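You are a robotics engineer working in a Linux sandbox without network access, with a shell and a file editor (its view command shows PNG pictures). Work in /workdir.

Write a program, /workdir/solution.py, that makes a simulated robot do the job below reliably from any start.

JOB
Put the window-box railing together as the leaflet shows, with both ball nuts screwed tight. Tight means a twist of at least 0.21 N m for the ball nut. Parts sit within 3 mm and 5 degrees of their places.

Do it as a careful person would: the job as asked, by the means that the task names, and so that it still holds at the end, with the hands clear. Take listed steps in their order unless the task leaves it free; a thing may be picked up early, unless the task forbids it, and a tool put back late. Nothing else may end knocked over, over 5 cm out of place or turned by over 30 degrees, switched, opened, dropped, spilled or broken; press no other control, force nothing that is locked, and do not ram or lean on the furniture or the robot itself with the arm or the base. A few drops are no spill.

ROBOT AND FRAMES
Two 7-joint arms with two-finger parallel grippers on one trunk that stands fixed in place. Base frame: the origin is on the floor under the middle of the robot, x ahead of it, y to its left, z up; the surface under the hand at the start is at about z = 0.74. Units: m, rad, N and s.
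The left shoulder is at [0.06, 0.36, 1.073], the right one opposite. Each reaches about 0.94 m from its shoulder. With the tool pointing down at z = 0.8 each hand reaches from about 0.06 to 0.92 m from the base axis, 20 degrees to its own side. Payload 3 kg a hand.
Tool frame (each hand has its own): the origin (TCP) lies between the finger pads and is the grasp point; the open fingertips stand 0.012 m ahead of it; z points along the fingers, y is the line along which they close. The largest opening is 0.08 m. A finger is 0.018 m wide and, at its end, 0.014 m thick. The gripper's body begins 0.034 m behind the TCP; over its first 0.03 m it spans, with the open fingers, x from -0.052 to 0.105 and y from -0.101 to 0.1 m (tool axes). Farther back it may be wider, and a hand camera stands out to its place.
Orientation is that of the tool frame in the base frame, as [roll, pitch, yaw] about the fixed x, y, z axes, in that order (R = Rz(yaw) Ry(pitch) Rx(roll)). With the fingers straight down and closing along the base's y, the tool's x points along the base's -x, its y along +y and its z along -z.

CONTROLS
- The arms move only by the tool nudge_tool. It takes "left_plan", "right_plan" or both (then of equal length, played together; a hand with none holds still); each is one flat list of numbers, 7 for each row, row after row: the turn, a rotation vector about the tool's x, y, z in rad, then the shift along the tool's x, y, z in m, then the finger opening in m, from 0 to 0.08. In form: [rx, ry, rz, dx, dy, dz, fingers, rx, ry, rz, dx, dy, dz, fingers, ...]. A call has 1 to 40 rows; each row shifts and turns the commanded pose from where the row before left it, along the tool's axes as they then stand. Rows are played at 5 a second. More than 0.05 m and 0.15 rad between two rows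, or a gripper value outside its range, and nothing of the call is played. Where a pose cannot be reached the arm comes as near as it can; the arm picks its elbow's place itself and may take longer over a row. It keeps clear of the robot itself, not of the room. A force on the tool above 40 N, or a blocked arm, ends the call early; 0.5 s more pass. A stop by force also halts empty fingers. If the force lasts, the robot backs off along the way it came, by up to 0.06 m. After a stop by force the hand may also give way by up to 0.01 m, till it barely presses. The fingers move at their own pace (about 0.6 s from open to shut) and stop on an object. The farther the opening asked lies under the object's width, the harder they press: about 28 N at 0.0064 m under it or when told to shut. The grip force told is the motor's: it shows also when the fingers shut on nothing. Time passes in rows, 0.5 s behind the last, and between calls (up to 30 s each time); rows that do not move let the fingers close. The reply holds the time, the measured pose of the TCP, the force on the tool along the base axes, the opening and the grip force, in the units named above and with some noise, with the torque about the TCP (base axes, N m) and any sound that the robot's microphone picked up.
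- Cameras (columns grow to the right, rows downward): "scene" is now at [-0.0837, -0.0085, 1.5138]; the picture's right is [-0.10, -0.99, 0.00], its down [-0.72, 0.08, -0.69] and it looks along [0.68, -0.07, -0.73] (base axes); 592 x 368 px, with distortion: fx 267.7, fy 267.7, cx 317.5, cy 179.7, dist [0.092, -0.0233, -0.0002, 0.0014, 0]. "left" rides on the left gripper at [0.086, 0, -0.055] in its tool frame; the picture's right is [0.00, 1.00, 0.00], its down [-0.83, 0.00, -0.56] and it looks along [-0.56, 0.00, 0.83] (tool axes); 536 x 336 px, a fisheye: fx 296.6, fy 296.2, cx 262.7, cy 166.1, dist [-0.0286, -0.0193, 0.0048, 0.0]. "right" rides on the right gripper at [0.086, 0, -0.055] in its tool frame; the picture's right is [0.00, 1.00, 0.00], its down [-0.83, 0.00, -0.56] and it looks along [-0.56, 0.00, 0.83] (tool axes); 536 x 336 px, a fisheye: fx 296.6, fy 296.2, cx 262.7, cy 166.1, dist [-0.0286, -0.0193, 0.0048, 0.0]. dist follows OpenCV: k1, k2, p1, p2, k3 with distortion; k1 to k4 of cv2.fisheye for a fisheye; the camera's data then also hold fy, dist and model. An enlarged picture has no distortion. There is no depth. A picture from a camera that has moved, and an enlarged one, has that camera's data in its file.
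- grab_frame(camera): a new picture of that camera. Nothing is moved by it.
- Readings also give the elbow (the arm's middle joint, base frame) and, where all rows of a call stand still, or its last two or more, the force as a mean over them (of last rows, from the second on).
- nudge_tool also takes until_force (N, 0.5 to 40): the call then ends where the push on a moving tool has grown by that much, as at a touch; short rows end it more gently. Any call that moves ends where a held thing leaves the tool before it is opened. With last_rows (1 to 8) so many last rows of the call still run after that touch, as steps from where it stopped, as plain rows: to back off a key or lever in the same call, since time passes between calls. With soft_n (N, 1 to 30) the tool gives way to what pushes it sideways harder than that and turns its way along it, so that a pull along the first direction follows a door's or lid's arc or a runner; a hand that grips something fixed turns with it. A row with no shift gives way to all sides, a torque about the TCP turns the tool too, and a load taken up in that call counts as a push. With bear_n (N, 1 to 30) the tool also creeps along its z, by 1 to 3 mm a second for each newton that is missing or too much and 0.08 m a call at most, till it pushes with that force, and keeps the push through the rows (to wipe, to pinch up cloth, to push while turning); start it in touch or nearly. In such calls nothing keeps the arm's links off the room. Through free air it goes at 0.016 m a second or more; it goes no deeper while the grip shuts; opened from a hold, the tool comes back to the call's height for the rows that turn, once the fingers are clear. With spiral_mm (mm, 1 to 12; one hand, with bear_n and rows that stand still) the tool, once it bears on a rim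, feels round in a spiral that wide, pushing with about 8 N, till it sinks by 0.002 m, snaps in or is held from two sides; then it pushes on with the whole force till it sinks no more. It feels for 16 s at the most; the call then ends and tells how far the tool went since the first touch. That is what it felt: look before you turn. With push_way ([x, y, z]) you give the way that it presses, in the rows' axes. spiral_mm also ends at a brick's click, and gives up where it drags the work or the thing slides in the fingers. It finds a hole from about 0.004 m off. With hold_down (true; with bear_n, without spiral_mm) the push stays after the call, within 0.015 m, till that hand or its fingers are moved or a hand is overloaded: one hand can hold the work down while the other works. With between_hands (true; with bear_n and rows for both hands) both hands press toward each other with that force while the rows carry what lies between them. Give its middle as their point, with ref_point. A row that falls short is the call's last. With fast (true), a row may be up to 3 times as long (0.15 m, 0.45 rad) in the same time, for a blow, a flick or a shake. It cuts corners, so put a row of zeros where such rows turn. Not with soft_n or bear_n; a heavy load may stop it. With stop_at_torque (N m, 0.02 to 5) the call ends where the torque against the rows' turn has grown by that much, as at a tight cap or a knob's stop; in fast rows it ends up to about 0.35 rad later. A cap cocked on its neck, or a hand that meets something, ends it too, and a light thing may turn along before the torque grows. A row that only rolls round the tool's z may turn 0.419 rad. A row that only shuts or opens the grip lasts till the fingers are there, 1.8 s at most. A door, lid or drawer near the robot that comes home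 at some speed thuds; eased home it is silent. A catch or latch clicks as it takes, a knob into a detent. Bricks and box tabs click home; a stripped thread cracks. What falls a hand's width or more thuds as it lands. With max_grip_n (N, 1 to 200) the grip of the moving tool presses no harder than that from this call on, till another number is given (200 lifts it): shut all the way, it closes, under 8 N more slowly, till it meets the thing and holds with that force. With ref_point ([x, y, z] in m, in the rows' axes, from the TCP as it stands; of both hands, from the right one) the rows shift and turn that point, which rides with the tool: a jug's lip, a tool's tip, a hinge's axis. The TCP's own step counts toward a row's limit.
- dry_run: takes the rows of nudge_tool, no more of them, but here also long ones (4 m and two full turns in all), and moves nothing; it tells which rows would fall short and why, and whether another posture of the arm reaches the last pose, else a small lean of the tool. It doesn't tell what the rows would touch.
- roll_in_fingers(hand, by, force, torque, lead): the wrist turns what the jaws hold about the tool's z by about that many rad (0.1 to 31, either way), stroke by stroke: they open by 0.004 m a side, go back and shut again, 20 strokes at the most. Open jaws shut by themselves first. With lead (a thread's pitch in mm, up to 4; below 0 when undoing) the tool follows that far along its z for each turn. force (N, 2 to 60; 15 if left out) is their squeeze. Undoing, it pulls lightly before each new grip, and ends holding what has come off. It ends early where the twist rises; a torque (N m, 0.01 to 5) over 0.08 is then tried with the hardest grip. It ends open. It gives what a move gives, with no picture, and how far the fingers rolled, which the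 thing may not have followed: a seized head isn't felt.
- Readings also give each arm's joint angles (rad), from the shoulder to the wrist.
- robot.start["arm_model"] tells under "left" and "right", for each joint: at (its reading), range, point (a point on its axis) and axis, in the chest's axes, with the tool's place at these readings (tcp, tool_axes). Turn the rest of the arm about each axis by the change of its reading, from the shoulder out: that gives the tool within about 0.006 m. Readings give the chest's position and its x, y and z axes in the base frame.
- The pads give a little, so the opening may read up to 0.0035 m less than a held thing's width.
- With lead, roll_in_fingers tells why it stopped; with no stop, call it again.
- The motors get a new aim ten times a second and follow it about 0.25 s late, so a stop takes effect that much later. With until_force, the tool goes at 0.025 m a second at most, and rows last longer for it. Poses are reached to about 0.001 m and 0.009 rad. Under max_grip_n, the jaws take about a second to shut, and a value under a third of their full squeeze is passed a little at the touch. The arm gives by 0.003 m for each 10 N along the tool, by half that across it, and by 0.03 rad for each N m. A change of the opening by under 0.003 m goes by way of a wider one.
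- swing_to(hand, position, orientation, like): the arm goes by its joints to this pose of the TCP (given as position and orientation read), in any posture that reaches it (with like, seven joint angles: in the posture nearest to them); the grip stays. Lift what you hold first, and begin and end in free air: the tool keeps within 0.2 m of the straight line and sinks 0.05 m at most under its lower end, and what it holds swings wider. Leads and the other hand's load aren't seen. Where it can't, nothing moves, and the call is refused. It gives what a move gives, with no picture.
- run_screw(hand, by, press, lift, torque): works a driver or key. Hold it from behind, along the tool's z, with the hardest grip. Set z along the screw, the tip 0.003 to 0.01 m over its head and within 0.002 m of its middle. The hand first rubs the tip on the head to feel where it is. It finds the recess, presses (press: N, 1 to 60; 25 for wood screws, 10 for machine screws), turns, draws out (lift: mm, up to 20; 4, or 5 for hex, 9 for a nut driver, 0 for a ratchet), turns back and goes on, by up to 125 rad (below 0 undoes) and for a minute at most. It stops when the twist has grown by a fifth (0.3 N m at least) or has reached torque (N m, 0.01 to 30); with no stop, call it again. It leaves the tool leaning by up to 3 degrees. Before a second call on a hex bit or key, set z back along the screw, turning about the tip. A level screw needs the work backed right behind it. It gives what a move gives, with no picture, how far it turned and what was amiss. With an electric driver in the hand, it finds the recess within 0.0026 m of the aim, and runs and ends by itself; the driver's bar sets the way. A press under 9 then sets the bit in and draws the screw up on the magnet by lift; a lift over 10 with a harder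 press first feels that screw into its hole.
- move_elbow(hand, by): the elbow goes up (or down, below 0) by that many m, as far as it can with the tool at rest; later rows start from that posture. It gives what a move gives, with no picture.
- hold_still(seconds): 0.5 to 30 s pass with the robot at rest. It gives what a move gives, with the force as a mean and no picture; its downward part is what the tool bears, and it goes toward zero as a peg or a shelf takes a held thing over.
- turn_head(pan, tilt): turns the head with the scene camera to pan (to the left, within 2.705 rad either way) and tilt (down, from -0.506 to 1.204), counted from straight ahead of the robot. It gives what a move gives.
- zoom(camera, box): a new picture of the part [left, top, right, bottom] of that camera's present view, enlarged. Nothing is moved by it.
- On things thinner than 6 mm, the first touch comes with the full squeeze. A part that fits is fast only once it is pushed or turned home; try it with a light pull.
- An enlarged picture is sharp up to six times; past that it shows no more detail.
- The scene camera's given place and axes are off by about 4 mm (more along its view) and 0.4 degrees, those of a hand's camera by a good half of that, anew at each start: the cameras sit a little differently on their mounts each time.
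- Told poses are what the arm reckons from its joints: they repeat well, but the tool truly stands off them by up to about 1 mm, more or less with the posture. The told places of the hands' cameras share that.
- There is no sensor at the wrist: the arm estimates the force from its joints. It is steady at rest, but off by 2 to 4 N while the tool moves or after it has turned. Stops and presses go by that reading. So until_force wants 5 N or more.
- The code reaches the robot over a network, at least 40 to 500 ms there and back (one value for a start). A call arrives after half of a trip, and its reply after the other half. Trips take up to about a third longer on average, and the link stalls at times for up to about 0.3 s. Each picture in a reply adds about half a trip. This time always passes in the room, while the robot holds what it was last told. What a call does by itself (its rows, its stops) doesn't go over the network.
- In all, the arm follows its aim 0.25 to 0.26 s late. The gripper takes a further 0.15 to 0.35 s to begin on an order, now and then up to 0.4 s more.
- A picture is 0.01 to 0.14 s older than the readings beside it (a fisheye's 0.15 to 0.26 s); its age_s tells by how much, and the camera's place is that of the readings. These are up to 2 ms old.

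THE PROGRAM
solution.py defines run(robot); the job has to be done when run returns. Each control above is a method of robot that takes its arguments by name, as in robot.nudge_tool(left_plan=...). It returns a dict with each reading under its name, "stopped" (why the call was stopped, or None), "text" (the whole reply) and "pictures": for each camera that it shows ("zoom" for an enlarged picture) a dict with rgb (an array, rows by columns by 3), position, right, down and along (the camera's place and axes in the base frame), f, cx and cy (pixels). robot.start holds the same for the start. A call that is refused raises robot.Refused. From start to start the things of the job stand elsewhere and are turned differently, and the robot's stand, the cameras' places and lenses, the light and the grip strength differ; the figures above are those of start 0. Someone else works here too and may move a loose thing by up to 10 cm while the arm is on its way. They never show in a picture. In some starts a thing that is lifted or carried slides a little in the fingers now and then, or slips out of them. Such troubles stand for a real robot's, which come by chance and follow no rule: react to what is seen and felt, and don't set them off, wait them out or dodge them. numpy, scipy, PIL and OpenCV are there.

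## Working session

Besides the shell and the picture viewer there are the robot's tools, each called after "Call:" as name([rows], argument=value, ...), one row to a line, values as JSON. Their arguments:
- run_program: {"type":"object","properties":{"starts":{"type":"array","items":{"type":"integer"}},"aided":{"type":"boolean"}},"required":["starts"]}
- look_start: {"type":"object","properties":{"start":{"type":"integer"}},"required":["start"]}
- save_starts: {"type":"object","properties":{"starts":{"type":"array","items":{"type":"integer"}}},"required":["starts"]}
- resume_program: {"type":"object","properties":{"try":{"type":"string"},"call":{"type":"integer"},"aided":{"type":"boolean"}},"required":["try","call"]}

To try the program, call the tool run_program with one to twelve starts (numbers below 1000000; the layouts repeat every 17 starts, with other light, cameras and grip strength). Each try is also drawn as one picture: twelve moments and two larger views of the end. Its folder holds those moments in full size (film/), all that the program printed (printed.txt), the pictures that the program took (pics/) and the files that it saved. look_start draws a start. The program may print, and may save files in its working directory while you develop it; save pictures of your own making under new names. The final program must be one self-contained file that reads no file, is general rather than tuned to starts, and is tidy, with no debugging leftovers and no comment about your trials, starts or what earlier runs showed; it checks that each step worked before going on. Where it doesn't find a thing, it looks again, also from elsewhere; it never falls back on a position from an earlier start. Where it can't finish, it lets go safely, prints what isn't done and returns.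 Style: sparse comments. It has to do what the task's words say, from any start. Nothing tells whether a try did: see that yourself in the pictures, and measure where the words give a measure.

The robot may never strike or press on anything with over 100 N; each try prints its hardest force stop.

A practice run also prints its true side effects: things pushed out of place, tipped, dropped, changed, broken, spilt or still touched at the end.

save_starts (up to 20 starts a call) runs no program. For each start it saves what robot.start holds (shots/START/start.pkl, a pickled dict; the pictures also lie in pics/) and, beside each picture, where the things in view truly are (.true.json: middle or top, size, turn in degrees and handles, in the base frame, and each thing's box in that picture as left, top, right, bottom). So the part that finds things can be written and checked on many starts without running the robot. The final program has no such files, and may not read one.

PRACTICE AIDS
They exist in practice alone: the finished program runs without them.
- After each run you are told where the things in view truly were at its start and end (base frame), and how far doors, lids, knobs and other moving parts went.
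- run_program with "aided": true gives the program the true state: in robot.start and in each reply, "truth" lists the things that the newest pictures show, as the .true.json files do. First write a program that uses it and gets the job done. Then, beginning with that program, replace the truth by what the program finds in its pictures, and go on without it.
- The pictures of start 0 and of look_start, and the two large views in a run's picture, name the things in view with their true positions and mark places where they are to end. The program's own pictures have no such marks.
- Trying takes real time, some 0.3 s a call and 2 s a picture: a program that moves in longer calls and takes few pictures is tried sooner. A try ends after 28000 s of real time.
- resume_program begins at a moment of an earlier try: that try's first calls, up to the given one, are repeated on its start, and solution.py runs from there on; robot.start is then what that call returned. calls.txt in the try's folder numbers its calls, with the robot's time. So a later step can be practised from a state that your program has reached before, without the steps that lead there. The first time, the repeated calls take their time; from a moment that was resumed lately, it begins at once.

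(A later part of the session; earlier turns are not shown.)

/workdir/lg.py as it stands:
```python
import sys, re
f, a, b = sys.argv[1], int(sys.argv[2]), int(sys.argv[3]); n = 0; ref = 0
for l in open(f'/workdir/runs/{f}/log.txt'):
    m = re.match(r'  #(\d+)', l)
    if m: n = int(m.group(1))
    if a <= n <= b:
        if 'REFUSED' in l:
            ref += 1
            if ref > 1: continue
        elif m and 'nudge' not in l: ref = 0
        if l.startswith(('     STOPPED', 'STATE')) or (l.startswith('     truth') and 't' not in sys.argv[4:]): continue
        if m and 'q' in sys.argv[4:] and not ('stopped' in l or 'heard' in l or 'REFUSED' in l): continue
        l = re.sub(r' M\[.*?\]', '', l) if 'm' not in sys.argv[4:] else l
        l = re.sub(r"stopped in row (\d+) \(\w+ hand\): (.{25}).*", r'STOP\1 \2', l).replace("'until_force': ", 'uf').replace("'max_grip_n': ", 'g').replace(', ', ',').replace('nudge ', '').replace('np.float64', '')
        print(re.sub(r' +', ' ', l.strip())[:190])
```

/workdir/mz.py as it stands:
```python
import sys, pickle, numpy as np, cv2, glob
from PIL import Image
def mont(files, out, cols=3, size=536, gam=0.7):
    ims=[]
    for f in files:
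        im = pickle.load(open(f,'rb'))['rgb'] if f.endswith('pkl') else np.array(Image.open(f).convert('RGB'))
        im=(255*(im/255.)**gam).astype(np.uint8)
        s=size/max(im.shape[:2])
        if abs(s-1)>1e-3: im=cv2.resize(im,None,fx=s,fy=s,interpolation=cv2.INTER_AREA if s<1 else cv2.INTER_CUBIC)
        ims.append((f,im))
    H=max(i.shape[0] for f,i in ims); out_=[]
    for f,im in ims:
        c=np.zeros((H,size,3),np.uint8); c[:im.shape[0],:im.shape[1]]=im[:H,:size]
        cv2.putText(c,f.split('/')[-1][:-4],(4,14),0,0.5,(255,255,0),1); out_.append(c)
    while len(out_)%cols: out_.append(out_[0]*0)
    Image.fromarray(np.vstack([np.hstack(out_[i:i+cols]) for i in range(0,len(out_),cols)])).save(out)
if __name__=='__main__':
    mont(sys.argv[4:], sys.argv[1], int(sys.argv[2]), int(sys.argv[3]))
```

Call:
run_program(starts=[18,19,20,22,23,24,25,27,28,30,31,32], aided=true)

```text
start 18: the program ran to its end; ended at 1798 s after 682 calls; force stops 0; side effects: none; picture: runs/027_start18/film.png
truly, at the start (base frame, m): picket middle [0.591, 0.248, 0.848], turned -72.0 degrees; small collar middle [0.497, -0.499, 0.748], turned 90.0 degrees; finial middle [0.497, -0.34, 0.768], turned -54.0 degrees; picket middle [0.64, 0.264, 0.848], turned -72.0 degrees; small collar middle [0.528, -0.443, 0.748], turned -139.0 degrees; finial middle [0.514, -0.114, 0.768], turned 7.0 degrees; picket middle [0.69, 0.279, 0.848], turned -72.0 degrees; small collar middle [0.588, -0.106, 0.748], turned 69.0 degrees; finial middle [0.796, -0.514, 0.768], turned 164.0 degrees; picket middle [0.739, 0.295, 0.848], turned -72.0 degrees; small collar middle [0.82, -0.193, 0.748], turned -112.0 degrees; finial middle [0.78, -0.463, 0.768],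 turned -58.0 degrees; picket middle [0.789, 0.311, 0.848], turned -72.0 degrees; small collar middle [0.689, -0.295, 0.748], turned 33.0 degrees; finial middle [0.794, 0.007, 0.768], turned -167.0 degrees; top rail middle [0.494, 0.133, 0.747], turned 91.0 degrees
truly, at the end (base frame, m): picket middle [0.69, -0.162, 0.851], turned -90.0 degrees; small collar middle [0.689, -0.05, 0.794], turned 180.0 degrees; finial middle [0.69, -0.162, 0.958], turned -90.0 degrees; picket middle [0.689, 0.063, 0.851], turned -90.0 degrees; small collar middle [0.689, 0.007, 0.794], turned 0.0 degrees; finial middle [0.69, -0.106, 0.958], turned 0.0 degrees; picket middle [0.69, 0.006, 0.851], turned -90.0 degrees; small collar middle [0.689, -0.105, 0.794], turned 90.0 degrees; finial middle [0.691, -0.049, 0.958], turned 180.0 degrees; picket middle [0.69, -0.05, 0.851], turned -90.0 degrees; small collar middle [0.69, -0.161, 0.794], turned -90.0 degrees; finial middle [0.69, 0.007, 0.958], turned 0.0 degrees; picket middle [0.69, -0.106, 0.851], turned -90.0 degrees; small collar middle [0.689, 0.063, 0.794], turned -90.0 degrees; finial middle [0.69, 0.064, 0.958], turned 0.0 degrees; top rail middle [0.689, -0.049, 0.923], turned 90.0 degrees
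The railing is assembled.
drop #100:a post collar slipped out of the fingers; drop #265:a picket slipped out of the fingers; drop #366:the grasp missed a picket collar; drop #442:a rail slipped out of the fingers; drop #655:a finial slipped out of the fingers; calls 682 pictures 101 sim 1797.4 real 2873 cpu 155

start 19: the simulator could not run this start; take another

start 20: the program ran to its end; ended at 1509 s after 607 calls; force stops 0; side effects: none; picture: runs/027_start20/film.png
truly, at the start (base frame, m): picket middle [0.476, 0.331, 0.848], turned -76.0 degrees; small collar middle [0.679, -0.348, 0.748], turned -172.0 degrees; finial middle [0.422, -0.357, 0.768], turned -163.0 degrees; picket middle [0.526, 0.343, 0.848], turned -76.0 degrees; small collar middle [0.377, -0.017, 0.748], turned 61.0 degrees; finial middle [0.548, -0.435, 0.768], turned -36.0 degrees; picket middle [0.577, 0.355, 0.848], turned -76.0 degrees; small collar middle [0.392, -0.074, 0.748], turned -152.0 degrees; finial middle [0.741, -0.369, 0.768], turned -23.0 degrees; picket middle [0.627, 0.368, 0.848], turned -76.0 degrees; small collar middle [0.709, 0.045, 0.748], turned 162.0 degrees; finial middle [0.673, -0.274, 0.768], turned -109.0 degrees; picket middle [0.678, 0.38, 0.848], turned -76.0 degrees; small collar middle [0.523, -0.254, 0.748], turned -95.0 degrees; finial middle [0.786, -0.002, 0.768], turned 112.0 degrees; top rail middle [0.445, 0.0, 0.747], turned -90.0 degrees
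truly, at the end (base frame, m): picket middle [0.59, 0.056, 0.851], turned 0.0 degrees; small collar middle [0.679, -0.348, 0.748], turned -172.0 degrees; finial middle [0.591, -0.056, 0.958], turned -90.0 degrees; picket middle [0.538, 0.024, 0.746], turned 86.0 degrees; small collar middle [0.59, -0.112, 0.794], turned 90.0 degrees; finial middle [0.59, -0.112, 0.958], turned -90.0 degrees; picket middle [0.59, 0.0, 0.851], turned -90.0 degrees; small collar middle [0.59, -0.056, 0.794], turned -180.0 degrees; finial middle [0.591, 0.0, 0.958], turned 90.0 degrees; picket middle [0.59, -0.056, 0.851], turned -90.0 degrees; small collar middle [0.59, 0.056, 0.794], turned 0.0 degrees; finial middle [0.673, -0.274, 0.768], turned -109.0 degrees; picket middle [0.591, -0.112, 0.851], turned -90.0 degrees; small collar middle [0.59, -0.001, 0.794], turned -180.0 degrees; finial middle [0.59, 0.055, 0.958], turned -179.0 degrees; top rail middle [0.59, -0.001, 0.923], turned -90.0 degrees
Not done: 1 x picket not fitted; 1 x picket collar not fitted; 1 x finial not fitted
drop drop #214:a picket slipped out of the fingers; #289:no picket can be reached; #295:no picket can be reached; #300:no picket can be reached; #305:no picket can be reached; GAVE UP picket repeats; drop #420:a rail slipped out of the fingers; calls 607 pictures 97 sim 1509.0 real 2588 cpu 197

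start 22: the program did not end by itself; ended at 218 s after 131 calls; force stops 0; side effects: post shoe is still touched; picture: runs/027_start22/film.png
truly, at the start (base frame, m): picket middle [0.508, 0.367, 0.848], turned -102.0 degrees; small collar middle [0.493, -0.04, 0.748], turned -131.0 degrees; finial middle [0.575, -0.371, 0.768], turned 178.0 degrees; picket middle [0.559, 0.355, 0.848], turned -102.0 degrees; small collar middle [0.789, -0.207, 0.748], turned 43.0 degrees; finial middle [0.81, -0.435, 0.768], turned 94.0 degrees; picket middle [0.61, 0.344, 0.848], turned -102.0 degrees; small collar middle [0.826, -0.083, 0.748], turned -172.0 degrees; finial middle [0.483, -0.184, 0.768], turned -166.0 degrees; picket middle [0.661, 0.333, 0.848], turned -102.0 degrees; small collar middle [0.49, -0.119, 0.748], turned 46.0 degrees; finial middle [0.565, -0.485, 0.768], turned 164.0 degrees; picket middle [0.711, 0.322, 0.848], turned -102.0 degrees; small collar middle [0.66, -0.436, 0.748], turned 105.0 degrees; finial middle [0.794, 0.011, 0.768], turned 93.0 degrees; top rail middle [0.545, 0.0, 0.747], turned -90.0 degrees
truly, at the end (base frame, m): picket middle [0.508, 0.367, 0.848], turned -102.0 degrees; small collar middle [0.493, -0.04, 0.748], turned -131.0 degrees; finial middle [0.575, -0.371, 0.768], turned 178.0 degrees; picket middle [0.559, 0.355, 0.848], turned -102.0 degrees; small collar middle [0.789, -0.207, 0.748], turned 43.0 degrees; finial middle [0.81, -0.435, 0.768], turned 94.0 degrees; picket middle [0.61, 0.344, 0.848], turned -102.0 degrees; small collar middle [0.826, -0.083, 0.748], turned -172.0 degrees; finial middle [0.483, -0.184, 0.768], turned -166.0 degrees; picket middle [0.661, 0.333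, 0.848], turned -102.0 degrees; small collar middle [0.49, -0.119, 0.748], turned 46.0 degrees; finial middle [0.565, -0.485, 0.768], turned 164.0 degrees; picket middle [0.711, 0.322, 0.848], turned -102.0 degrees; small collar middle [0.66, -0.436, 0.748], turned 105.0 degrees; finial middle [0.794, 0.011, 0.768], turned 93.0 degrees; top rail middle [0.545, 0.0, 0.747], turned -90.0 degrees

start 23: the program ran to its end; ended at 1502 s after 598 calls; force stops 0; side effects: none; picture: runs/027_start23/film.png
truly, at the start (base frame, m): picket middle [0.502, 0.362, 0.848], turned -102.0 degrees; small collar middle [0.425, -0.32, 0.748], turned -37.0 degrees; finial middle [0.426, -0.125, 0.768], turned 11.0 degrees; picket middle [0.553, 0.352, 0.848], turned -102.0 degrees; small collar middle [0.684, -0.222, 0.748], turned 114.0 degrees; finial middle [0.738, -0.385, 0.768], turned 85.0 degrees; picket middle [0.604, 0.341, 0.848], turned -102.0 degrees; small collar middle [0.672, -0.42, 0.748], turned 169.0 degrees; finial middle [0.57, -0.327, 0.768], turned -171.0 degrees; picket middle [0.654, 0.331, 0.848], turned -102.0 degrees; small collar middle [0.48, -0.233, 0.748], turned -22.0 degrees; finial middle [0.711, 0.052, 0.768], turned -94.0 degrees; picket middle [0.705, 0.32, 0.848], turned -102.0 degrees; small collar middle [0.737, -0.117, 0.748], turned -6.0 degrees; finial middle [0.462, -0.172, 0.768], turned -129.0 degrees; top rail middle [0.402, 0.165, 0.747], turned -96.0 degrees
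truly, at the end (base frame, m): picket middle [0.589, -0.062, 0.851], turned -90.0 degrees; small collar middle [0.589, -0.061, 0.794], turned 90.0 degrees; finial middle [0.589, -0.062, 0.958], turned 90.0 degrees; picket middle [0.589, -0.006, 0.851], turned -90.0 degrees; small collar middle [0.589, -0.006, 0.794], turned 0.0 degrees; finial middle [0.738, -0.385, 0.768], turned 85.0 degrees; picket middle [0.589, 0.05, 0.851], turned -90.0 degrees; small collar middle [0.589, 0.05, 0.794], turned 90.0 degrees; finial middle [0.589, 0.108, 0.958], turned -90.0 degrees; picket middle [0.584, 0.332, 0.882], turned 0.0 degrees; small collar middle [0.589, 0.107, 0.794], turned -90.0 degrees; finial middle [0.589, -0.006, 0.958], turned -180.0 degrees; picket middle [0.589, 0.107, 0.852], turned -90.0 degrees; small collar middle [0.737, -0.117, 0.748], turned -6.0 degrees; finial middle [0.59, 0.05, 0.958], turned -91.0 degrees; top rail middle [0.589, 0.051, 0.923], turned -90.0 degrees
Not done: 1 x picket not fitted; 1 x picket collar not fitted; 1 x finial not fitted
drop drop #188:a picket slipped out of the fingers; drop drop #235:a picket slipped out of the fingers; #263:a picket is not where it was; #269:a picket is not where it was; #296:a picket is not where it was; #302:a picket is not where it was; GAVE UP picket repeats; calls 598 pictures 101 sim 1501.7 real 2492 cpu 196

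start 24: the simulator could not run this start; take another

start 25: the program ran to its end; ended at 1779 s after 692 calls; force stops 0; side effects: none; picture: runs/027_start25/film.png
truly, at the start (base frame, m): picket middle [0.615, 0.232, 0.848], turned -88.0 degrees; small collar middle [0.716, -0.474, 0.748], turned 98.0 degrees; finial middle [0.438, -0.457, 0.768], turned 153.0 degrees; picket middle [0.667, 0.234, 0.848], turned -88.0 degrees; small collar middle [0.661, -0.502, 0.748], turned -77.0 degrees; finial middle [0.445, -0.234, 0.768], turned -22.0 degrees; picket middle [0.719, 0.235, 0.848], turned -88.0 degrees; small collar middle [0.43, -0.059, 0.748], turned -154.0 degrees; finial middle [0.848, -0.142, 0.768], turned 127.0 degrees; picket middle [0.771, 0.237, 0.848], turned -88.0 degrees; small collar middle [0.684, -0.547, 0.748], turned 97.0 degrees; finial middle [0.444, -0.355, 0.768], turned 46.0 degrees; picket middle [0.823, 0.238, 0.848], turned -88.0 degrees; small collar middle [0.782, -0.448, 0.748], turned 34.0 degrees; finial middle [0.746, -0.127, 0.768], turned 4.0 degrees; top rail middle [0.5, -0.039, 0.747], turned -88.0 degrees
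truly, at the end (base frame, m): picket middle [0.64, -0.098, 0.851], turned -90.0 degrees; small collar middle [0.64, -0.098, 0.794], turned 90.0 degrees; finial middle [0.641, -0.098, 0.958], turned 180.0 degrees; picket middle [0.64, -0.041, 0.852], turned 0.0 degrees; small collar middle [0.641, 0.014, 0.794], turned 90.0 degrees; finial middle [0.642, -0.153, 0.958], turned 0.0 degrees; picket middle [0.64, 0.014, 0.851], turned 90.0 degrees; small collar middle [0.64, -0.21, 0.794], turned 180.0 degrees; finial middle [0.639, -0.04, 0.958], turned 89.0 degrees; picket middle [0.64, -0.21, 0.851], turned 90.0 degrees; small collar middle [0.64, -0.154, 0.794], turned 0.0 degrees; finial middle [0.639, -0.21, 0.958], turned 0.0 degrees; picket middle [0.64, -0.154, 0.852], turned -90.0 degrees; small collar middle [0.64, -0.042, 0.794], turned 0.0 degrees; finial middle [0.677, 0.127, 0.751], turned 163.0 degrees; top rail middle [0.641, -0.097, 0.923], turned -90.0 degrees
Not done: 1 x finial not fitted
#99:the grasp missed a post collar; drop #139:a finial slipped out of the fingers; carry:finial(fallen); carry:finial(fallen); drop #229:a picket slipped out of the fingers; drop #262:a picket slipped out of the fingers; drop #275:a picket slipped out of the fingers; drop #299:a picket is not where it was; drop #654:a finial slipped out of the fingers; #679:no finial can be reached; #683:no finial can be reached; #687:no finial can be reached; #691:no finial can be reached; GAVE UP finial repeats; calls 692 pictures 112 sim 1778.7 real 2943 cpu 277

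start 27: the simulator could not run this start; take another

start 28: the program ran to its end; ended at 2158 s after 798 calls; force stops 2, the hardest at 65 N; side effects: picket shoe was dropped, not set down; picket was dropped, not set down; post shoe was dropped, not set down; picture: runs/027_start28/film.png
truly, at the start (base frame, m): picket middle [0.465, 0.371, 0.848], turned -105.0 degrees; small collar middle [0.504, -0.468, 0.748], turned 157.0 degrees; finial middle [0.586, -0.327, 0.768], turned 1.0 degrees; picket middle [0.516, 0.357, 0.848], turned -105.0 degrees; small collar middle [0.388, -0.082, 0.748], turned -27.0 degrees; finial middle [0.409, -0.371, 0.768], turned 23.0 degrees; picket middle [0.566, 0.344, 0.848], turned -105.0 degrees; small collar middle [0.562, -0.445, 0.748], turned -85.0 degrees; finial middle [0.559, -0.274, 0.768], turned -46.0 degrees; picket middle [0.616, 0.331, 0.848], turned -105.0 degrees; small collar middle [0.715, -0.255, 0.748], turned -169.0 degrees; finial middle [0.391, -0.449, 0.768], turned -21.0 degrees; picket middle [0.666, 0.318, 0.848], turned -105.0 degrees; small collar middle [0.501, 0.002, 0.748], turned 90.0 degrees; finial middle [0.526, -0.389, 0.768], turned 156.0 degrees; top rail middle [0.451, 0.002, 0.747], turned -92.0 degrees
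truly, at the end (base frame, m): picket middle [0.59, 0.112, 0.851], turned 0.0 degrees; small collar middle [0.59, -0.001, 0.794], turned 0.0 degrees; finial middle [0.589, -0.001, 0.958], turned 0.0 degrees; picket middle [0.59, -0.112, 0.851], turned -90.0 degrees; small collar middle [0.589, -0.112, 0.794], turned 0.0 degrees; finial middle [0.59, 0.111, 0.958], turned 0.0 degrees; picket middle [0.59, -0.056, 0.851], turned -90.0 degrees; small collar middle [0.589, 0.056, 0.794], turned 180.0 degrees; finial middle [0.591, 0.055, 0.958], turned 0.0 degrees; picket middle [0.59, 0.0, 0.851], turned -90.0 degrees; small collar middle [0.522, -0.115, 0.748], turned 91.0 degrees; finial middle [0.59, -0.057, 0.958], turned 0.0 degrees; picket middle [0.59, 0.056, 0.851], turned -90.0 degrees; small collar middle [0.59, -0.056, 0.794], turned 90.0 degrees; finial middle [0.59, -0.112, 0.958], turned 90.0 degrees; top rail middle [0.59, 0.001, 0.923], turned -90.0 degrees
Not done: 1 x picket collar not fitted
drop #76:a post collar slipped out of the fingers; drop #119:a post collar slipped out of the fingers; drop #173:a picket slipped out of the fingers; #233:a picket is not where it was; drop #307:a picket slipped out of the fingers; hang:picket(fallen); #323:a picket cannot be made out in the fingers; hang:picket(fallen); drop drop #434:a picket collar slipped out of the fingers; #470:the grasp missed a picket collar; carry:picket collar(fallen); #483:the grasp missed a picket collar; carry:picket collar(fallen); #496:the grasp missed a picket collar; carry:picket collar(fallen); #509:the grasp missed a picket collar; GAVE UP picket collar repeats; #512:a rail is not where it was; #576:a ball nut slipped out of the fingers; drop #628:a finial slipped out of the fingers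; carry:finial(fallen); #736:a finial slipped out of the fingers; carry:finial(fallen); #749:the grasp missed a finial; carry:finial(fallen); calls 798 pictures 137 sim 2158.0 real 3162 cpu 244

start 30: the simulator could not run this start; take another

start 31: the simulator could not run this start; take another

start 32: the simulator could not run this start; take another
```

```bash
cd /workdir; ls runs | tail -14; tail -5 runs/027_start22/log.txt | cut -c1-250; cat runs/027_start22/printed.txt | tail; tail -3 runs/027_start22/calls.txt | cut -c1-200; free -g; df -h /workdir | tail -1
```

```text
025_start4
026_start4
027_start18
027_start19
027_start20
027_start22
027_start23
027_start24
027_start25
027_start27
027_start28
027_start30
027_start31
027_start32
  #128 212.4 nudge r 1  p[0.6875, 0.1758, 0.966] w0.0382 F[1.7, -0.1, -2.9] M[-0.08, -0.04, 0.12] q[0.2, 1.1, -0.5, 0.9, -2.1] 
  #129 213.2 nudge r 1  p[0.6865, 0.1763, 0.9666] w0.0382 F[0.6, 0.9, -3.4] M[-0.23, -0.1, 0.02] q[0.2, 1.1, -0.6, 0.9, -2.1] 
  #130 216.1 nudge r 10 {'until_force': 10} p[0.6864, 0.1761, 0.9302] w0.0382 F[0.6, 0.4, 0.6] M[-0.17, 0.23, -0.17] q[0.2, 1.1, -0.6, 0.8, -2.1] ["stopped in row 10 (right hand): the force on the tool changed by as much as was asked; the commanded p
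     STOPPED stopped in row 10 (right hand): the force on the tool changed by as much as was asked; the commanded pose now lies on the row's line, as far along as the tool got
  #131 218.0 nudge r 6 {'until_force': 14} p[0.6868, 0.1754, 0.92] w0.0382 F[0.4, -3.3, 1.1] M[0.01, -0.06, 0.22] q[0.2, 1.1, -0.6, 0.8, -2.1] 
129 213.2 s nudge_tool
130 216.1 s nudge_tool
131 218.0 s nudge_tool
               total        used        free      shared  buff/cache   available
Mem:               3           0           3           0           0           3
Swap:              0           0           0
/dev/vda        252G  4.1G   78G   6% /
```

```bash
cd /workdir && for n in 19 24 27 30 31 32 22; do echo "== $n: $(ls runs/027_start$n | wc -l) files; $(tail -1 runs/027_start$n/calls.txt 2>/dev/null)"; ls runs/027_start$n | grep -v '^[vs]0' | tr '\n' ' '; echo; tail -1 runs/027_start$n/log.txt 2>/dev/null | cut -c1-150; done; dmesg 2>/dev/null | tail -5; ls -la --time-style=full-iso runs/027_start*/ -d
```

```text
== 19: 68 files; 
log.txt pics printed.txt solution.py 
     fit v030_aim settle picket collar d[-0.1, 0.3, -0.0, 0.0, 0.0, -15.6] s 0.95 like 0.73 cl 0.90
== 24: 57 files; 
log.txt pics printed.txt solution.py 
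  #118 237.0 swing r   p[0.7275, -0.0441, 0.9998] w0.0499 F[0.2, 1.4, -1.0] M[-0.18, -0.05, 0.04] q[0.0, 1.3, -0.0, 1.2, -0.8] 
== 27: 66 files; 
log.txt pics printed.txt solution.py 
  #139 260.9 swing l   p[0.5281, -0.0442, 0.9996] w0.0499 F[-0.7, 4.8, 0.1] M[-0.42, -0.05, 0.03] q[-0.0, 1.9, 0.0, 1.0, -0.8] 
== 30: 68 files; 
log.txt pics printed.txt solution.py 
     fit v030_aim settle rail d[0.3, -0.1, -0.0, 0.0, 0.0, 3.9] s 0.81 like 0.36 cl 0.85
== 31: 60 files; 
log.txt pics printed.txt solution.py 
  #126 217.2 nudge r 2 {'max_grip_n': 200} p[0.5815, 0.1779, 0.8051] w0.0499 F[1.2, -1.5, 1.1] M[-0.11, 0.45, 0.14] q[-0.4, 1.6, -1.6, 0.7, -0.6] 
== 32: 61 files; 
log.txt pics printed.txt solution.py 
  #145 273.0 swing r   p[0.6904, -0.0414, 0.8497] w0.0218 F[3.2, 1.9, -1.2] M[-0.13, 0.38, 0.0] q[0.0, 1.8, -0.6, 0.3, -2.1] 
== 22: 65 files; 131 218.0 s nudge_tool
calls.txt film film.png log.txt pics printed.txt solution.py 
  #131 218.0 nudge r 6 {'until_force': 14} p[0.6868, 0.1754, 0.92] w0.0382 F[0.4, -3.3, 1.1] M[0.01, -0.06, 0.22] q[0.2, 1.1, -0.6, 0.8, -2.1] 
drwxr-xr-x 4 agent agent 12288 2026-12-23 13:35:11.074536770 +0000 runs/027_start18/
drwxr-xr-x 4 agent agent  4096 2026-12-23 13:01:42.418452049 +0000 runs/027_start19/
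drwxr-xr-x 4 agent agent 12288 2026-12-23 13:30:29.138524879 +0000 runs/027_start20/
drwxr-xr-x 4 agent agent  4096 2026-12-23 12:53:55.350432348 +0000 runs/027_start22/
drwxr-xr-x 4 agent agent 12288 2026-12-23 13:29:25.034522175 +0000 runs/027_start23/
drwxr-xr-x 4 agent agent  4096 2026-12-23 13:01:42.382517227 +0000 runs/027_start24/
drwxr-xr-x 4 agent agent 12288 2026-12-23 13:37:18.986542166 +0000 runs/027_start25/
drwxr-xr-x 4 agent agent  4096 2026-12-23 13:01:42.383911688 +0000 runs/027_start27/
drwxr-xr-x 4 agent agent 12288 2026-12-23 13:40:26.798550087 +0000 runs/027_start28/
drwxr-xr-x 4 agent agent  4096 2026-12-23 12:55:00.674435104 +0000 runs/027_start30/
drwxr-xr-x 4 agent agent  4096 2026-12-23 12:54:23.066433517 +0000 runs/027_start31/
drwxr-xr-x 4 agent agent  4096 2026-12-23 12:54:40.410434249 +0000 runs/027_start32/
```

```bash
cd /workdir && grep -n "STOPPED" runs/027_start28/log.txt | grep -v "as much as was asked\|torque\|twist\|left the tool" | cut -c1-220; python3 lg.py 027_start28 296 345 t | cut -c1-200
```

```text
447:     STOPPED stopped in row 6 (left hand): the force on the tool passed its limit at 40 N (the readings are from after the stop); the commanded pose is now the measured one
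452:     STOPPED stopped in row 2 (left hand): the force on the tool passed its limit at 65 N (the readings are from after the stop); the commanded pose is now the measured one
#298 723.5 swing l p[0.463,0.3728,1.0264] w0.0228 F[2.6,0.2,1.3] q[-0.0,2.6,0.0,0.9,-0.3]
truth [('picket',[0.465,0.371,0.848],-105.0,0)]
fit v055_aim aim picket d[0.7,-0.1,-0.0,2.9,5.2,-0.7] s 1.00 like 0.76 cl 0.93
#301 727.4 l 2 p[0.465,0.3705,0.9865] w0.0319 F[0.7,0.9,2.0] q[0.0,2.6,-0.0,0.8,-0.3]
#302 730.5 l 3 {uf8} p[0.466,0.371,0.9353] w0.0319 F[-0.4,-0.9,0.8] q[-0.0,2.7,0.0,0.6,-0.3]
#303 732.3 l 2 {g200} p[0.4661,0.3711,0.9357] w0.012 F[0.0,-0.9,0.1] q[-0.0,2.7,0.0,0.6,-0.3]
#304 734.2 l 4 p[0.4659,0.3716,0.9861] w0.012 F[0.2,0.9,-4.6] q[-0.0,2.6,0.0,0.8,-0.3]
insert
#305 735.7 l 1 p[0.4659,0.3716,1.0038] w0.012 F[-1.0,-1.9,-2.8] q[-0.0,2.6,0.0,0.9,-0.3]
#306 738.0 swing l p[0.5127,0.1563,1.0045] w0.012 F[-1.2,1.2,-3.5] q[0.0,2.3,0.0,0.9,0.4]
INJECT picket [0.513 0.156 1.004]
#307 741.2 l 7 p[0.5131,0.1566,1.0047] w0.0 F[-0.1,-0.3,-1.1] q[0.0,2.3,0.0,0.9,0.4]
TROUBLE a picket slipped out of the fingers
recover
#308 743.3 l 2 {g200} p[0.5131,0.1566,1.0047] w0.0497 F[0.3,0.0,-1.2] q[0.0,2.3,0.0,0.9,0.4]
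look_round
#309 745.3 swing l p[0.4674,0.1567,1.0702] w0.0497 F[0.8,-0.8,-1.7] q[0.0,2.2,0.1,1.4,0.4]
inspect picket [0.5622 0.1383 0.7881] yaw -86 tilt 118
truth []
truth []
-> 0.81 picket [0.5628 0.1384 0.7879] yaw -86 tilt 117 [-0.89 -0.06 -0.46]
missing {}
picket [0.5628 0.1384 0.7879] yaw -86 tilt 117
advance picket 0.112
take picket [0.5628 0.1384 0.7879] yaw -86 tilt 117 left cost 0.43 open 0.032 hand yaw -176 z [-0. 0. -1.]
#314 756.1 swing l p[0.4886,0.1318,1.0001] w0.0497 F[0.8,0.9,-0.9] q[0.1,2.4,0.0,0.9,0.6]
truth [('picket',[0.562,0.139,0.789],0.0,63)]
fit v059_aim aim picket d[0.1,0.0,-0.1,-0.0,-2.6,0.0] s 0.99 like 0.96 cl 0.92
#317 761.1 l 7 p[0.4891,0.1339,0.8039] w0.0317 F[-0.2,-2.6,-0.3] q[0.0,2.4,-0.0,0.4,0.6]
#318 764.2 l 3 {uf8} p[0.4887,0.1333,0.7545] w0.0317 F[-0.6,1.3,2.3] q[-0.0,2.4,-0.0,0.3,0.6]
#319 768.0 l 2 {g8} p[0.4883,0.1332,0.7544] w0.012 F[-0.7,1.6,1.9] q[-0.0,2.4,-0.0,0.3,0.6]
#320 772.1 l 15 p[0.4882,0.1327,0.9787] w0.012 F[-0.6,0.9,-3.3] q[0.0,2.4,-0.0,0.8,0.6]
hang
#321 773.5 l 2 {g200} p[0.4878,0.1331,0.9796] w0.0118 F[-0.2,1.0,-3.0] q[0.0,2.4,-0.0,0.8,0.6]
truth []
fit v060_hang measure picket d[0.1,0.1,0.0,8.3,1.3,0.0] s 0.15 like 0.32 cl 0.01
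fit v060_hang measure picket d[-0.5,-0.3,-0.0,-0.1,-2.0,-0.1] s 0.31 like 0.58 cl 0.39
TROUBLE a picket cannot be made out in the fingers
recover
put_back
set_down
#324 779.7 l 2 p[0.4878,0.1335,1.0396] w0.0118 F[1.1,1.9,-3.2] q[0.0,2.3,-0.0,1.0,0.6]
#325 swing_to REFUSED it found no way there; nothing moved
#326 783.6 swing l p[0.4459,0.2396,0.9707] w0.0118 F[-0.9,2.7,-3.7] q[0.1,2.5,-0.8,1.3,-0.7]
#327 786.7 swing l p[0.4857,0.2614,1.0051] w0.0118 F[-2.8,3.4,-3.0] q[0.1,2.6,-1.5,1.6,-2.0]
#328 790.1 swing l p[0.4853,0.133,1.0403] w0.0118 F[-1.1,-0.4,-2.5] q[-0.0,2.8,-2.3,1.9,-3.4]
#329 792.3 l 6 p[0.4851,0.1333,0.8792] w0.0118 F[-2.9,-0.4,0.2] q[0.0,2.5,-2.2,2.1,-3.1] ['stops so far: 1,the hardest at 40 N','STOP6 the force on the tool pas
#330 793.7 l 28 {uf7} p[0.4856,0.1332,0.8789] w0.0118 F[0.5,0.7,-0.9] q[0.0,2.5,-2.2,2.1,-3.1] ['stops so far: 1,the hardest at 40 N',"STOP2 the force on the tool cha
#331 795.6 l 2 {g200} p[0.4856,0.1331,0.8789] w0.0228 F[1.6,0.7,-1.3] q[0.0,2.5,-2.2,2.1,-3.1] ['heard: thud','stops so far: 1,the hardest at 40 N']
#332 797.1 l 2 p[0.4615,0.1298,0.8776] w0.0228 F[1.1,0.7,2.1] q[0.1,2.5,-2.1,2.2,-3.0] ['stops so far: 2,the hardest at 65 N','STOP2 the force on the tool pas
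look_round
#333 799.4 l 5 p[0.4618,0.1302,1.0803] w0.0799 F[-0.2,2.8,-1.9] q[0.0,2.8,-2.3,1.9,-3.4] ['stops so far: 2,the hardest at 65 N']
#334 805.7 swing l p[0.6083,0.145,1.0797] w0.0799 F[2.1,1.4,-2.4] q[-0.0,1.6,0.1,1.5,0.3] ['stops so far: 2,the hardest at 65 N']
#335 806.9 l 1 p[0.6082,0.1449,1.0707] w0.0799 F[2.9,1.2,1.0] q[-0.0,1.6,0.1,1.5,0.3] ['stops so far: 2,the hardest at 65 N']
inspect picket [0.6505 0.1395 0.7801] yaw -81 tilt 69
truth []
truth []
-> 0.88 picket [0.6498 0.1398 0.7843] yaw -81 tilt 68 [-0.92 -0.14 0.37]
missing {}
picket [0.6498 0.1398 0.7843] yaw -81 tilt 68
advance picket 0.112
take picket [0.6498 0.1398 0.7843] yaw -81 tilt 68 left cost 0.49 open 0.032 hand yaw -171 z [-0.15 -0.03 -0.99]
#340 817.6 swing l p[0.7619,0.1579,0.9946] w0.0799 F[1.9,1.2,-0.6] q[-0.0,1.1,0.1,1.4,0.4] ['stops so far: 2,the hardest at 65 N']
truth [('picket',[0.649,0.139,0.778],-180.0,110)]
fit v064_aim aim picket d[0.3,0.0,-0.9,-0.0,1.3,0.0] s 1.00 like 0.95 cl 0.89
#343 822.5 l 7 p[0.7358,0.1522,0.8057] w0.0317 F[1.7,0.8,0.3] q[-0.0,1.4,0.1,1.0,0.4] ['stops so far: 2,the hardest at 65 N']
#344 825.6 l 3 {uf8} p[0.7282,0.1509,0.7567] w0.0317 F[1.6,-0.1,0.5] q[0.0,1.4,0.1,0.9,0.4] ['stops so far: 2,the hardest at 65 N']
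#345 829.5 l 2 {g8} p[0.7284,0.151,0.757] w0.012 F[3.0,-0.8,-0.8] q[0.0,1.4,0.1,0.9,0.4] ['stops so far: 2,the hardest at 65 N']
```

```bash
cd /workdir && python3 lg.py 027_start28 346 372 t | cut -c1-150; r=runs/027_start28; python3 mz.py /tmp/m.png 3 480 $r/v060_hang.jpg $r/v065_hang.jpg $r/v059_aim.jpg
```

```text
#346 833.8 l 15 p[0.7283,0.1501,0.9817] w0.012 F[1.5,1.1,-3.8] q[0.0,1.3,0.1,1.3,0.4] ['stops so far: 2,the hardest at 65 N']
hang
#347 835.8 l 2 {g200} p[0.7284,0.1498,0.9819] w0.0118 F[1.1,0.4,-3.5] q[0.0,1.3,0.1,1.3,0.4] ['stops so far: 2,the hardest at 65 N']
truth [('picket',[0.698,0.144,0.894],9.0,23)]
fit v065_hang measure picket d[-0.5,-0.2,-0.1,36.3,-19.0,-0.2] s 0.51 like 0.82 cl 0.49
fit v065_hang measure picket d[-0.2,0.5,0.0,6.8,-1.5,0.0] s 0.96 like 0.97 cl 0.87
insert
#350 840.6 l 1 p[0.7282,0.1498,1.0002] w0.0118 F[1.8,1.4,-3.9] q[0.0,1.3,0.1,1.3,0.4] ['stops so far: 2,the hardest at 65 N']
#351 843.3 swing l p[0.5835,0.1125,1.0007] w0.0118 F[4.3,1.5,-2.0] q[0.0,2.2,-0.2,0.6,0.6] ['stops so far: 2,the hardest at 65 N']
#352 844.6 l 1 p[0.5831,0.1115,1.0057] w0.0118 F[2.6,1.8,-4.6] q[0.0,2.2,-0.2,0.6,0.6] ['stops so far: 2,the hardest at 65 N']
truth [('picket',[0.588,0.111,0.913],0.0,0)]
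fit v066_sight measure picket d[0.0,-0.5,-1.3,10.6,-0.1,0.0] s 0.88 like 0.80 cl 0.76
fit v066_sight measure picket d[-0.0,0.1,-0.4,56.5,-1.4,-0.3] s 0.87 like 0.82 cl 0.76
fit v066_sight sight base d[-0.5,0.1,-0.0,0.0,0.0,1.6] s 0.88 cl 0.80
#355 848.9 l 1 p[0.5822,0.1124,0.9916] w0.0118 F[2.6,1.0,-2.2] q[0.0,2.2,-0.2,0.6,0.6] ['stops so far: 2,the hardest at 65 N']
#356 852.0 l 10 {uf10} p[0.5833,0.112,0.9444] w0.0118 F[-2.1,0.2,3.1] q[0.0,2.3,-0.2,0.5,0.6] ['stops so far: 2,the hardest at 65 N']
#357 854.3 l 2 {g200} p[0.5834,0.112,0.9445] w0.0228 F[-2.1,0.2,0.6] q[0.0,2.3,-0.2,0.5,0.6] ['stops so far: 2,the hardest at 65 N']
#358 855.8 l 2 p[0.5688,0.1127,0.9951] w0.0228 F[0.5,-0.5,-2.4] q[0.0,2.3,-0.2,0.6,0.6] ['stops so far: 2,the hardest at 65 N']
seated picket 0.112
truth [('picket',[0.59,0.112,0.851],0.0,0)]
fit v067_seated seated picket d[0.0,-0.3,-1.1,0.6,5.3,-4.6] s 0.97 like 0.31 cl 0.84
-> picket [0.5912 0.1115 0.8504] yaw -0 tilt 0
advance picket collar -0.112
take picket collar [ 0.3885 -0.0817 0.7484] yaw 63 tilt 0 left cost 0.92 open 0.046 hand yaw -27 z [ 0.26 -0.13 -0.96] > yaw -0 z [ 0.3 -0. -0.96] at 
#361 864.9 swing l p[0.3259,-0.0504,0.9788] w0.0228 F[-2.1,1.6,-1.7] q[0.1,2.6,-0.3,0.5,-2.3] ['stops so far: 2,the hardest at 65 N']
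truth [('small collar',[0.388,-0.082,0.748],-27.0,0)]
fit v068_aim settle picket collar d[0.1,0.5,-0.0,-0.0,0.0,-10.4] s 0.91 like 0.74 cl 0.91
#364 869.9 l 7 p[0.375,-0.0758,0.8039] w0.0458 F[-2.7,1.9,0.5] q[-0.1,2.4,-0.7,0.1,-2.0] ['stops so far: 2,the hardest at 65 N']
#365 872.9 l 3 {uf8} p[0.3872,-0.0811,0.7563] w0.0458 F[1.3,0.1,-1.1] q[-0.2,2.3,-0.7,0.0,-2.0] ['stops so far: 2,the hardest at 65 N']
#366 875.5 l 2 {g200} p[0.3872,-0.081,0.7564] w0.0252 F[1.3,0.7,-1.5] q[-0.2,2.3,-0.7,0.0,-2.0] ['stops so far: 2,the hardest at 65 N']
#367 877.3 l 2 p[0.3872,-0.0817,0.7711] w0.0252 F[1.2,1.1,-3.7] q[-0.2,2.3,-0.7,0.0,-2.0] ['stops so far: 2,the hardest at 65 N']
insert
#368 879.4 l 3 p[0.3872,-0.0812,0.8691] w0.0252 F[1.4,1.0,-2.9] q[0.0,2.4,-0.6,0.2,-2.2] ['stops so far: 2,the hardest at 65 N']
#369 882.0 swing l p[0.5284,-0.2154,0.8694] w0.0252 F[-1.0,-0.5,-3.5] q[0.0,1.5,-0.4,0.7,-1.9] ['stops so far: 2,the hardest at 65 N']
#370 883.7 l 3 p[0.5288,-0.2159,0.9955] w0.0252 F[1.3,2.4,-3.2] q[0.0,1.5,-0.3,0.9,-2.0] ['stops so far: 2,the hardest at 65 N']
#371 885.7 l 5 p[0.5886,-0.1135,0.9953] w0.0252 F[0.1,1.2,-2.7] q[0.0,1.7,-0.3,0.8,-2.2] ['stops so far: 2,the hardest at 65 N']
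truth [('picket',[0.591,-0.112,0.851],-90.0,0),('small collar',[0.59,-0.112,0.985],0.0,5)]
fit v069_sight measure picket collar d[0.3,-0.4,-1.5,-6.1,-1.7,1.2] s 0.66 like -0.00 cl 0.57
fit v069_sight measure picket collar d[0.2,-0.9,1.3,11.9,-2.1,1.4] s 0.95 like -0.00 cl 0.76
fit v069_sight sight picket d[-0.1,0.2,0.0,1.4,-2.0,5.2] s 0.87 like -0.06 cl 0.68
```

View /tmp/m.png

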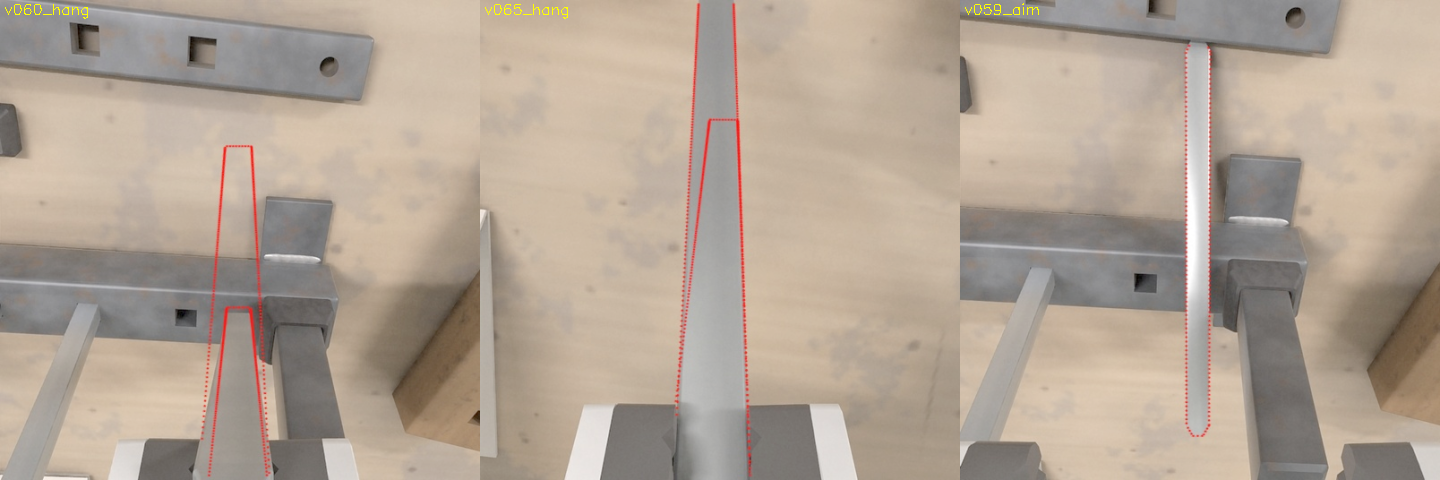

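```bash
cd /workdir && python3 lg.py 027_start28 430 513 t | grep -v "swing" | sed 's/\[.stops so far.*N.\]//' | cut -c1-190 | head -90
```

```text
#430 1025.1 r 6 p[0.5636,-0.4672,0.8018] w0.0458 F[-0.6,-0.6,0.0] q[0.1,2.2,0.6,0.7,0.7] 
#431 1028.5 r 3 {uf8} p[0.5631,-0.4466,0.7569] w0.0458 F[0.1,0.6,-0.7] q[0.1,2.2,0.6,0.6,0.7] 
#432 1031.0 r 2 {g200} p[0.5629,-0.4463,0.7573] w0.0252 F[-0.6,-1.4,1.0] q[0.1,2.2,0.6,0.6,0.7] 
#433 1032.4 r 1 p[0.5632,-0.446,0.7715] w0.0252 F[-0.3,0.0,-1.2] q[0.1,2.2,0.6,0.7,0.7] 
insert
INJECT picket collar [ 0.563 -0.446 0.772]
#434 1038.1 r 7 p[0.5633,-0.4463,0.7717] w0.0 F[0.8,-0.3,-0.6] q[0.1,2.2,0.6,0.7,0.7] 
TROUBLE a picket collar slipped out of the fingers
recover
#435 1040.2 r 2 {g200} p[0.5634,-0.4463,0.7717] w0.0504 F[1.0,-0.2,-1.1] q[0.1,2.2,0.6,0.7,0.7] 
look_round
inspect picket collar [ 0.5635 -0.4448 0.7484] yaw 4 tilt 0
truth [('small collar',[0.563,-0.445,0.748],-85.0,0)]
fit v079_inspect settle picket collar d[-0.4,-0.3,-0.0,0.0,-0.0,-48.4] s 0.98 like 0.78 cl 0.90
fit v079_inspect settle picket collar d[0.3,-0.9,-0.0,-0.0,-0.0,-87.9] s 0.35 like 0.49 cl 0.58
fit v079_inspect settle picket collar d[-0.3,0.4,-0.0,-0.0,0.0,23.2] s 0.48 like 0.76 cl 0.78
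fit v079_inspect settle picket collar d[-0.3,-0.5,-0.0,0.0,0.0,-49.5] s 0.48 like 0.75 cl 0.87
-> 0.98 picket collar [ 0.5631 -0.445 0.7484] yaw 5 tilt 0 [-0. -0. 1.]
missing {}
picket collar [ 0.5631 -0.445 0.7484] yaw 5 tilt 0
advance picket collar 0.056
take picket collar [ 0.5631 -0.445 0.7484] yaw 5 tilt 0 right cost 1.20 open 0.046 hand yaw 95 z [-0.04 0.52 -0.85] > yaw -0 z [ 0.52 -0. -0.85] at [0.591 0.056 0.954]
truth [('small collar',[0.563,-0.445,0.748],-85.0,0)]
fit v080_aim settle picket collar d[0.1,-0.2,-0.0,0.0,0.0,-2.4] s 0.87 like 0.78 cl 0.92
#443 1059.9 r 6 p[0.566,-0.4739,0.7997] w0.0466 F[0.1,-0.2,0.9] q[0.1,2.1,0.6,0.9,0.6] 
#444 1063.1 r 3 {uf8} p[0.5626,-0.4474,0.7559] w0.0466 F[0.4,0.3,0.1] q[0.1,2.1,0.7,0.8,0.6] 
#445 1064.4 r 1 {uf8} p[0.5636,-0.4474,0.7572] w0.0466 F[-0.8,0.0,-1.3] q[0.1,2.1,0.7,0.8,0.6] 
#446 1067.0 r 2 {g200} p[0.5634,-0.4473,0.7571] w0.0252 F[-0.6,-0.6,-1.7] q[0.1,2.1,0.7,0.8,0.6] 
#447 1068.6 r 2 p[0.5636,-0.447,0.7727] w0.0252 F[-0.4,1.0,-4.3] q[0.1,2.1,0.7,0.8,0.6] 
insert
#448 1074.2 r 6 p[0.5642,-0.4486,1.0398] w0.0252 F[-0.6,-0.3,-2.7] q[0.0,2.1,0.5,1.3,0.9] 
#450 1081.3 r 1 p[0.5889,0.0554,0.996] w0.0252 F[-1.4,2.9,-1.0] q[0.0,2.0,-0.7,0.5,-1.9] 
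truth [('small collar',[0.591,0.055,0.988],-180.0,0),('picket',[0.59,0.056,0.851],-90.0,0)]
fit v081_sight measure picket collar d[0.1,-0.3,-2.1,12.2,-0.2,-0.1] s 0.96 like 0.00 cl 0.81
fit v081_sight measure picket collar d[0.1,-0.2,0.8,11.6,-0.3,-0.1] s 0.95 like 0.00 cl 0.81
fit v081_sight sight picket d[-0.4,0.4,-0.0,3.0,-15.3,3.6] s 0.95 like 0.00 cl 0.72
#453 1085.5 r 1 p[0.5848,0.0566,0.9766] w0.0252 F[-1.6,3.0,-1.1] q[-0.0,2.0,-0.8,0.5,-1.8] 
#454 1086.8 r 1 p[0.5848,0.0554,0.9764] w0.0252 F[-2.4,3.4,-0.2] q[-0.0,2.0,-0.8,0.5,-1.8] 
#455 1090.0 r 10 {uf10} p[0.5843,0.0552,0.9304] w0.0252 F[1.1,-1.2,-2.1] q[-0.1,2.0,-0.9,0.4,-1.7] 
lower
#456 1091.5 r 2 {g5} p[0.5845,0.0552,0.9298] w0.0259 F[1.1,-1.0,-1.9] q[-0.1,2.0,-0.9,0.4,-1.7] 
#457 1098.2 r 28 p[0.5776,0.0551,0.9181] w0.0259 F[2.3,-0.8,-1.5] q[-0.3,2.0,-2.0,0.7,-0.6] 
#458 1103.8 r 12 {uf12,g10} p[0.5794,0.0557,0.8067] w0.0259 F[6.7,-0.3,3.7] q[-0.3,1.9,-2.0,0.8,-0.4] 
#459 1106.0 r 2 {g200} p[0.5794,0.0561,0.8066] w0.037 F[0.8,1.1,1.3] q[-0.3,1.9,-2.0,0.8,-0.4] 
#460 1107.5 r 2 p[0.5257,0.0556,0.8266] w0.037 F[0.3,-0.3,0.1] q[-0.3,2.1,-2.0,0.8,-0.4] 
seated picket collar 0.056
truth [('small collar',[0.59,0.056,0.794],-180.0,0),('picket',[0.588,0.056,0.852],-90.0,1)]
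fit v082_seated seated picket collar d[-0.6,0.4,-1.5,0.0,0.0,2.0] s 0.93 like 0.00 cl 0.77
-> picket collar [0.5901 0.0563 0.7924] yaw 0 tilt 0
advance picket collar 0.112
take picket collar [ 0.5205 -0.1151 0.7484] yaw -90 tilt 0 right cost 1.51 open 0.036 hand yaw -0 z [ 0.52 -0. -0.85] > yaw -0 z [ 0.52 -0. -0.85] at [0.591 0.112 0.954]
truth [('small collar',[0.521,-0.115,0.748],90.0,0)]
fit v083_aim settle picket collar d[-0.0,0.2,-0.0,0.0,-0.0,-3.2] s 0.88 like 0.51 cl 0.86
#466 1119.3 r 6 p[0.4933,-0.1147,0.7992] w0.037 F[1.0,0.5,0.6] q[0.0,2.3,-2.0,0.3,-0.7] 
#467 1122.2 r 3 {uf8} p[0.5122,-0.1141,0.7692] w0.037 F[-1.1,-0.1,1.4] q[0.0,2.3,-2.1,0.3,-0.7] ['stops so far: 2,the hardest at 65 N',"STOP3 the force on the tool cha
#468 1123.7 r 1 {uf8} p[0.5126,-0.114,0.7691] w0.037 F[0.1,-1.1,0.6] q[0.0,2.3,-2.1,0.3,-0.7] ['stops so far: 2,the hardest at 65 N',"STOP1 the force on the tool cha
#469 1125.2 r 2 {g200} p[0.5127,-0.114,0.7692] w0.037 F[1.0,-1.0,-0.6] q[0.0,2.3,-2.1,0.3,-0.7] 
#470 1127.8 r 7 p[0.4108,-0.115,0.9326] w0.037 F[0.8,-1.3,-0.6] q[0.0,2.8,-1.3,0.3,-1.4] 
TROUBLE the grasp missed a picket collar
recover
look_round
inspect picket collar [ 0.5042 -0.176 0.7484] yaw 15 tilt 180
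truth []
fit v085_inspect settle picket collar d[0.1,0.5,0.0,-0.0,0.0,6.8] s 0.49 like 0.61 cl 0.40
fit v085_inspect settle picket collar d[-0.0,0.6,0.0,0.0,-0.0,-89.2] s 0.37 like 0.36 cl 0.45
fit v085_inspect settle picket collar d[-0.3,0.6,-0.0,-0.0,-0.0,-40.2] s 0.35 like 0.61 cl 0.45
fit v085_inspect settle picket collar d[0.1,-1.2,0.0,0.0,0.0,6.9] s 0.51 like 0.61 cl 0.63
-> 0.51 picket collar [ 0.5058 -0.1757 0.7484] yaw 15 tilt 180 [-0. 0. -1.]
missing {}
picket collar [ 0.5058 -0.1757 0.7484] yaw 15 tilt 180
advance picket collar 0.112
carry picket collar [ 0.5058 -0.1757 0.7484] yaw 15 tilt 180 left cost 0.74 open 0.046 hand yaw -165 z [ 0. 0. -1.] > yaw 90 z [ 0. -0. -1.] at [0.446 0.27 0.757] picket collar [0.4458 0.27 
take picket collar [ 0.5058 -0.1757 0.7484] yaw 15 tilt 180 left cost 0.74 open 0.046 hand yaw -165 z [ 0. 0. -1.] > yaw 90 z [ 0. -0. -1.] at [0.446 0.27 0.757]
truth []
fit v086_aim settle picket collar d[0.7,0.7,-0.0,0.0,-0.0,2.0] s 0.73 like 0.33 cl 0.64
#479 1164.0 l 7 p[0.5074,-0.1765,0.8041] w0.0458 F[-1.6,-1.7,1.3] q[0.0,1.6,-0.0,0.8,1.2] 
#480 1167.0 l 3 {uf8} p[0.5065,-0.177,0.7667] w0.0458 F[1.0,2.1,0.7] q[0.0,1.5,-0.0,0.7,1.2] ['stops so far: 2,the hardest at 65 N',"STOP3 the force on the tool cha
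#481 1168.7 l 1 {uf8} p[0.5064,-0.1772,0.7667] w0.0458 F[0.4,1.5,-0.3] q[0.0,1.5,-0.0,0.7,1.2] ['stops so far: 2,the hardest at 65 N',"STOP1 the force on the tool cha
#482 1170.2 l 2 {g200} p[0.5066,-0.1772,0.7667] w0.0458 F[-1.2,1.2,-0.8] q[0.0,1.5,-0.0,0.7,1.2] 
#483 1172.9 l 8 p[0.5059,-0.1773,1.0003] w0.0458 F[0.4,-0.1,-1.3] q[0.0,1.5,-0.0,1.1,1.2] 
TROUBLE the grasp missed a picket collar
recover
look_round
inspect picket collar [ 0.5062 -0.1767 0.7484] yaw 15 tilt 180
truth []
fit v088_inspect settle picket collar d[1.0,1.2,0.0,-0.0,0.0,9.3] s 0.52 like 0.63 cl 0.38
fit v088_inspect settle picket collar d[1.0,-0.4,-0.0,0.0,-0.0,43.8] s 0.25 like 0.39 cl 0.33
fit v088_inspect settle picket collar d[0.8,0.4,0.0,0.0,-0.0,-46.3] s 0.25 like 0.58 cl 0.40
fit v088_inspect settle picket collar d[0.6,1.4,-0.0,0.0,-0.0,8.6] s 0.73 like 0.63 cl 0.59
-> 0.73 picket collar [ 0.5068 -0.1767 0.7484] yaw 15 tilt 180 [ 0. 0. -1.]
```

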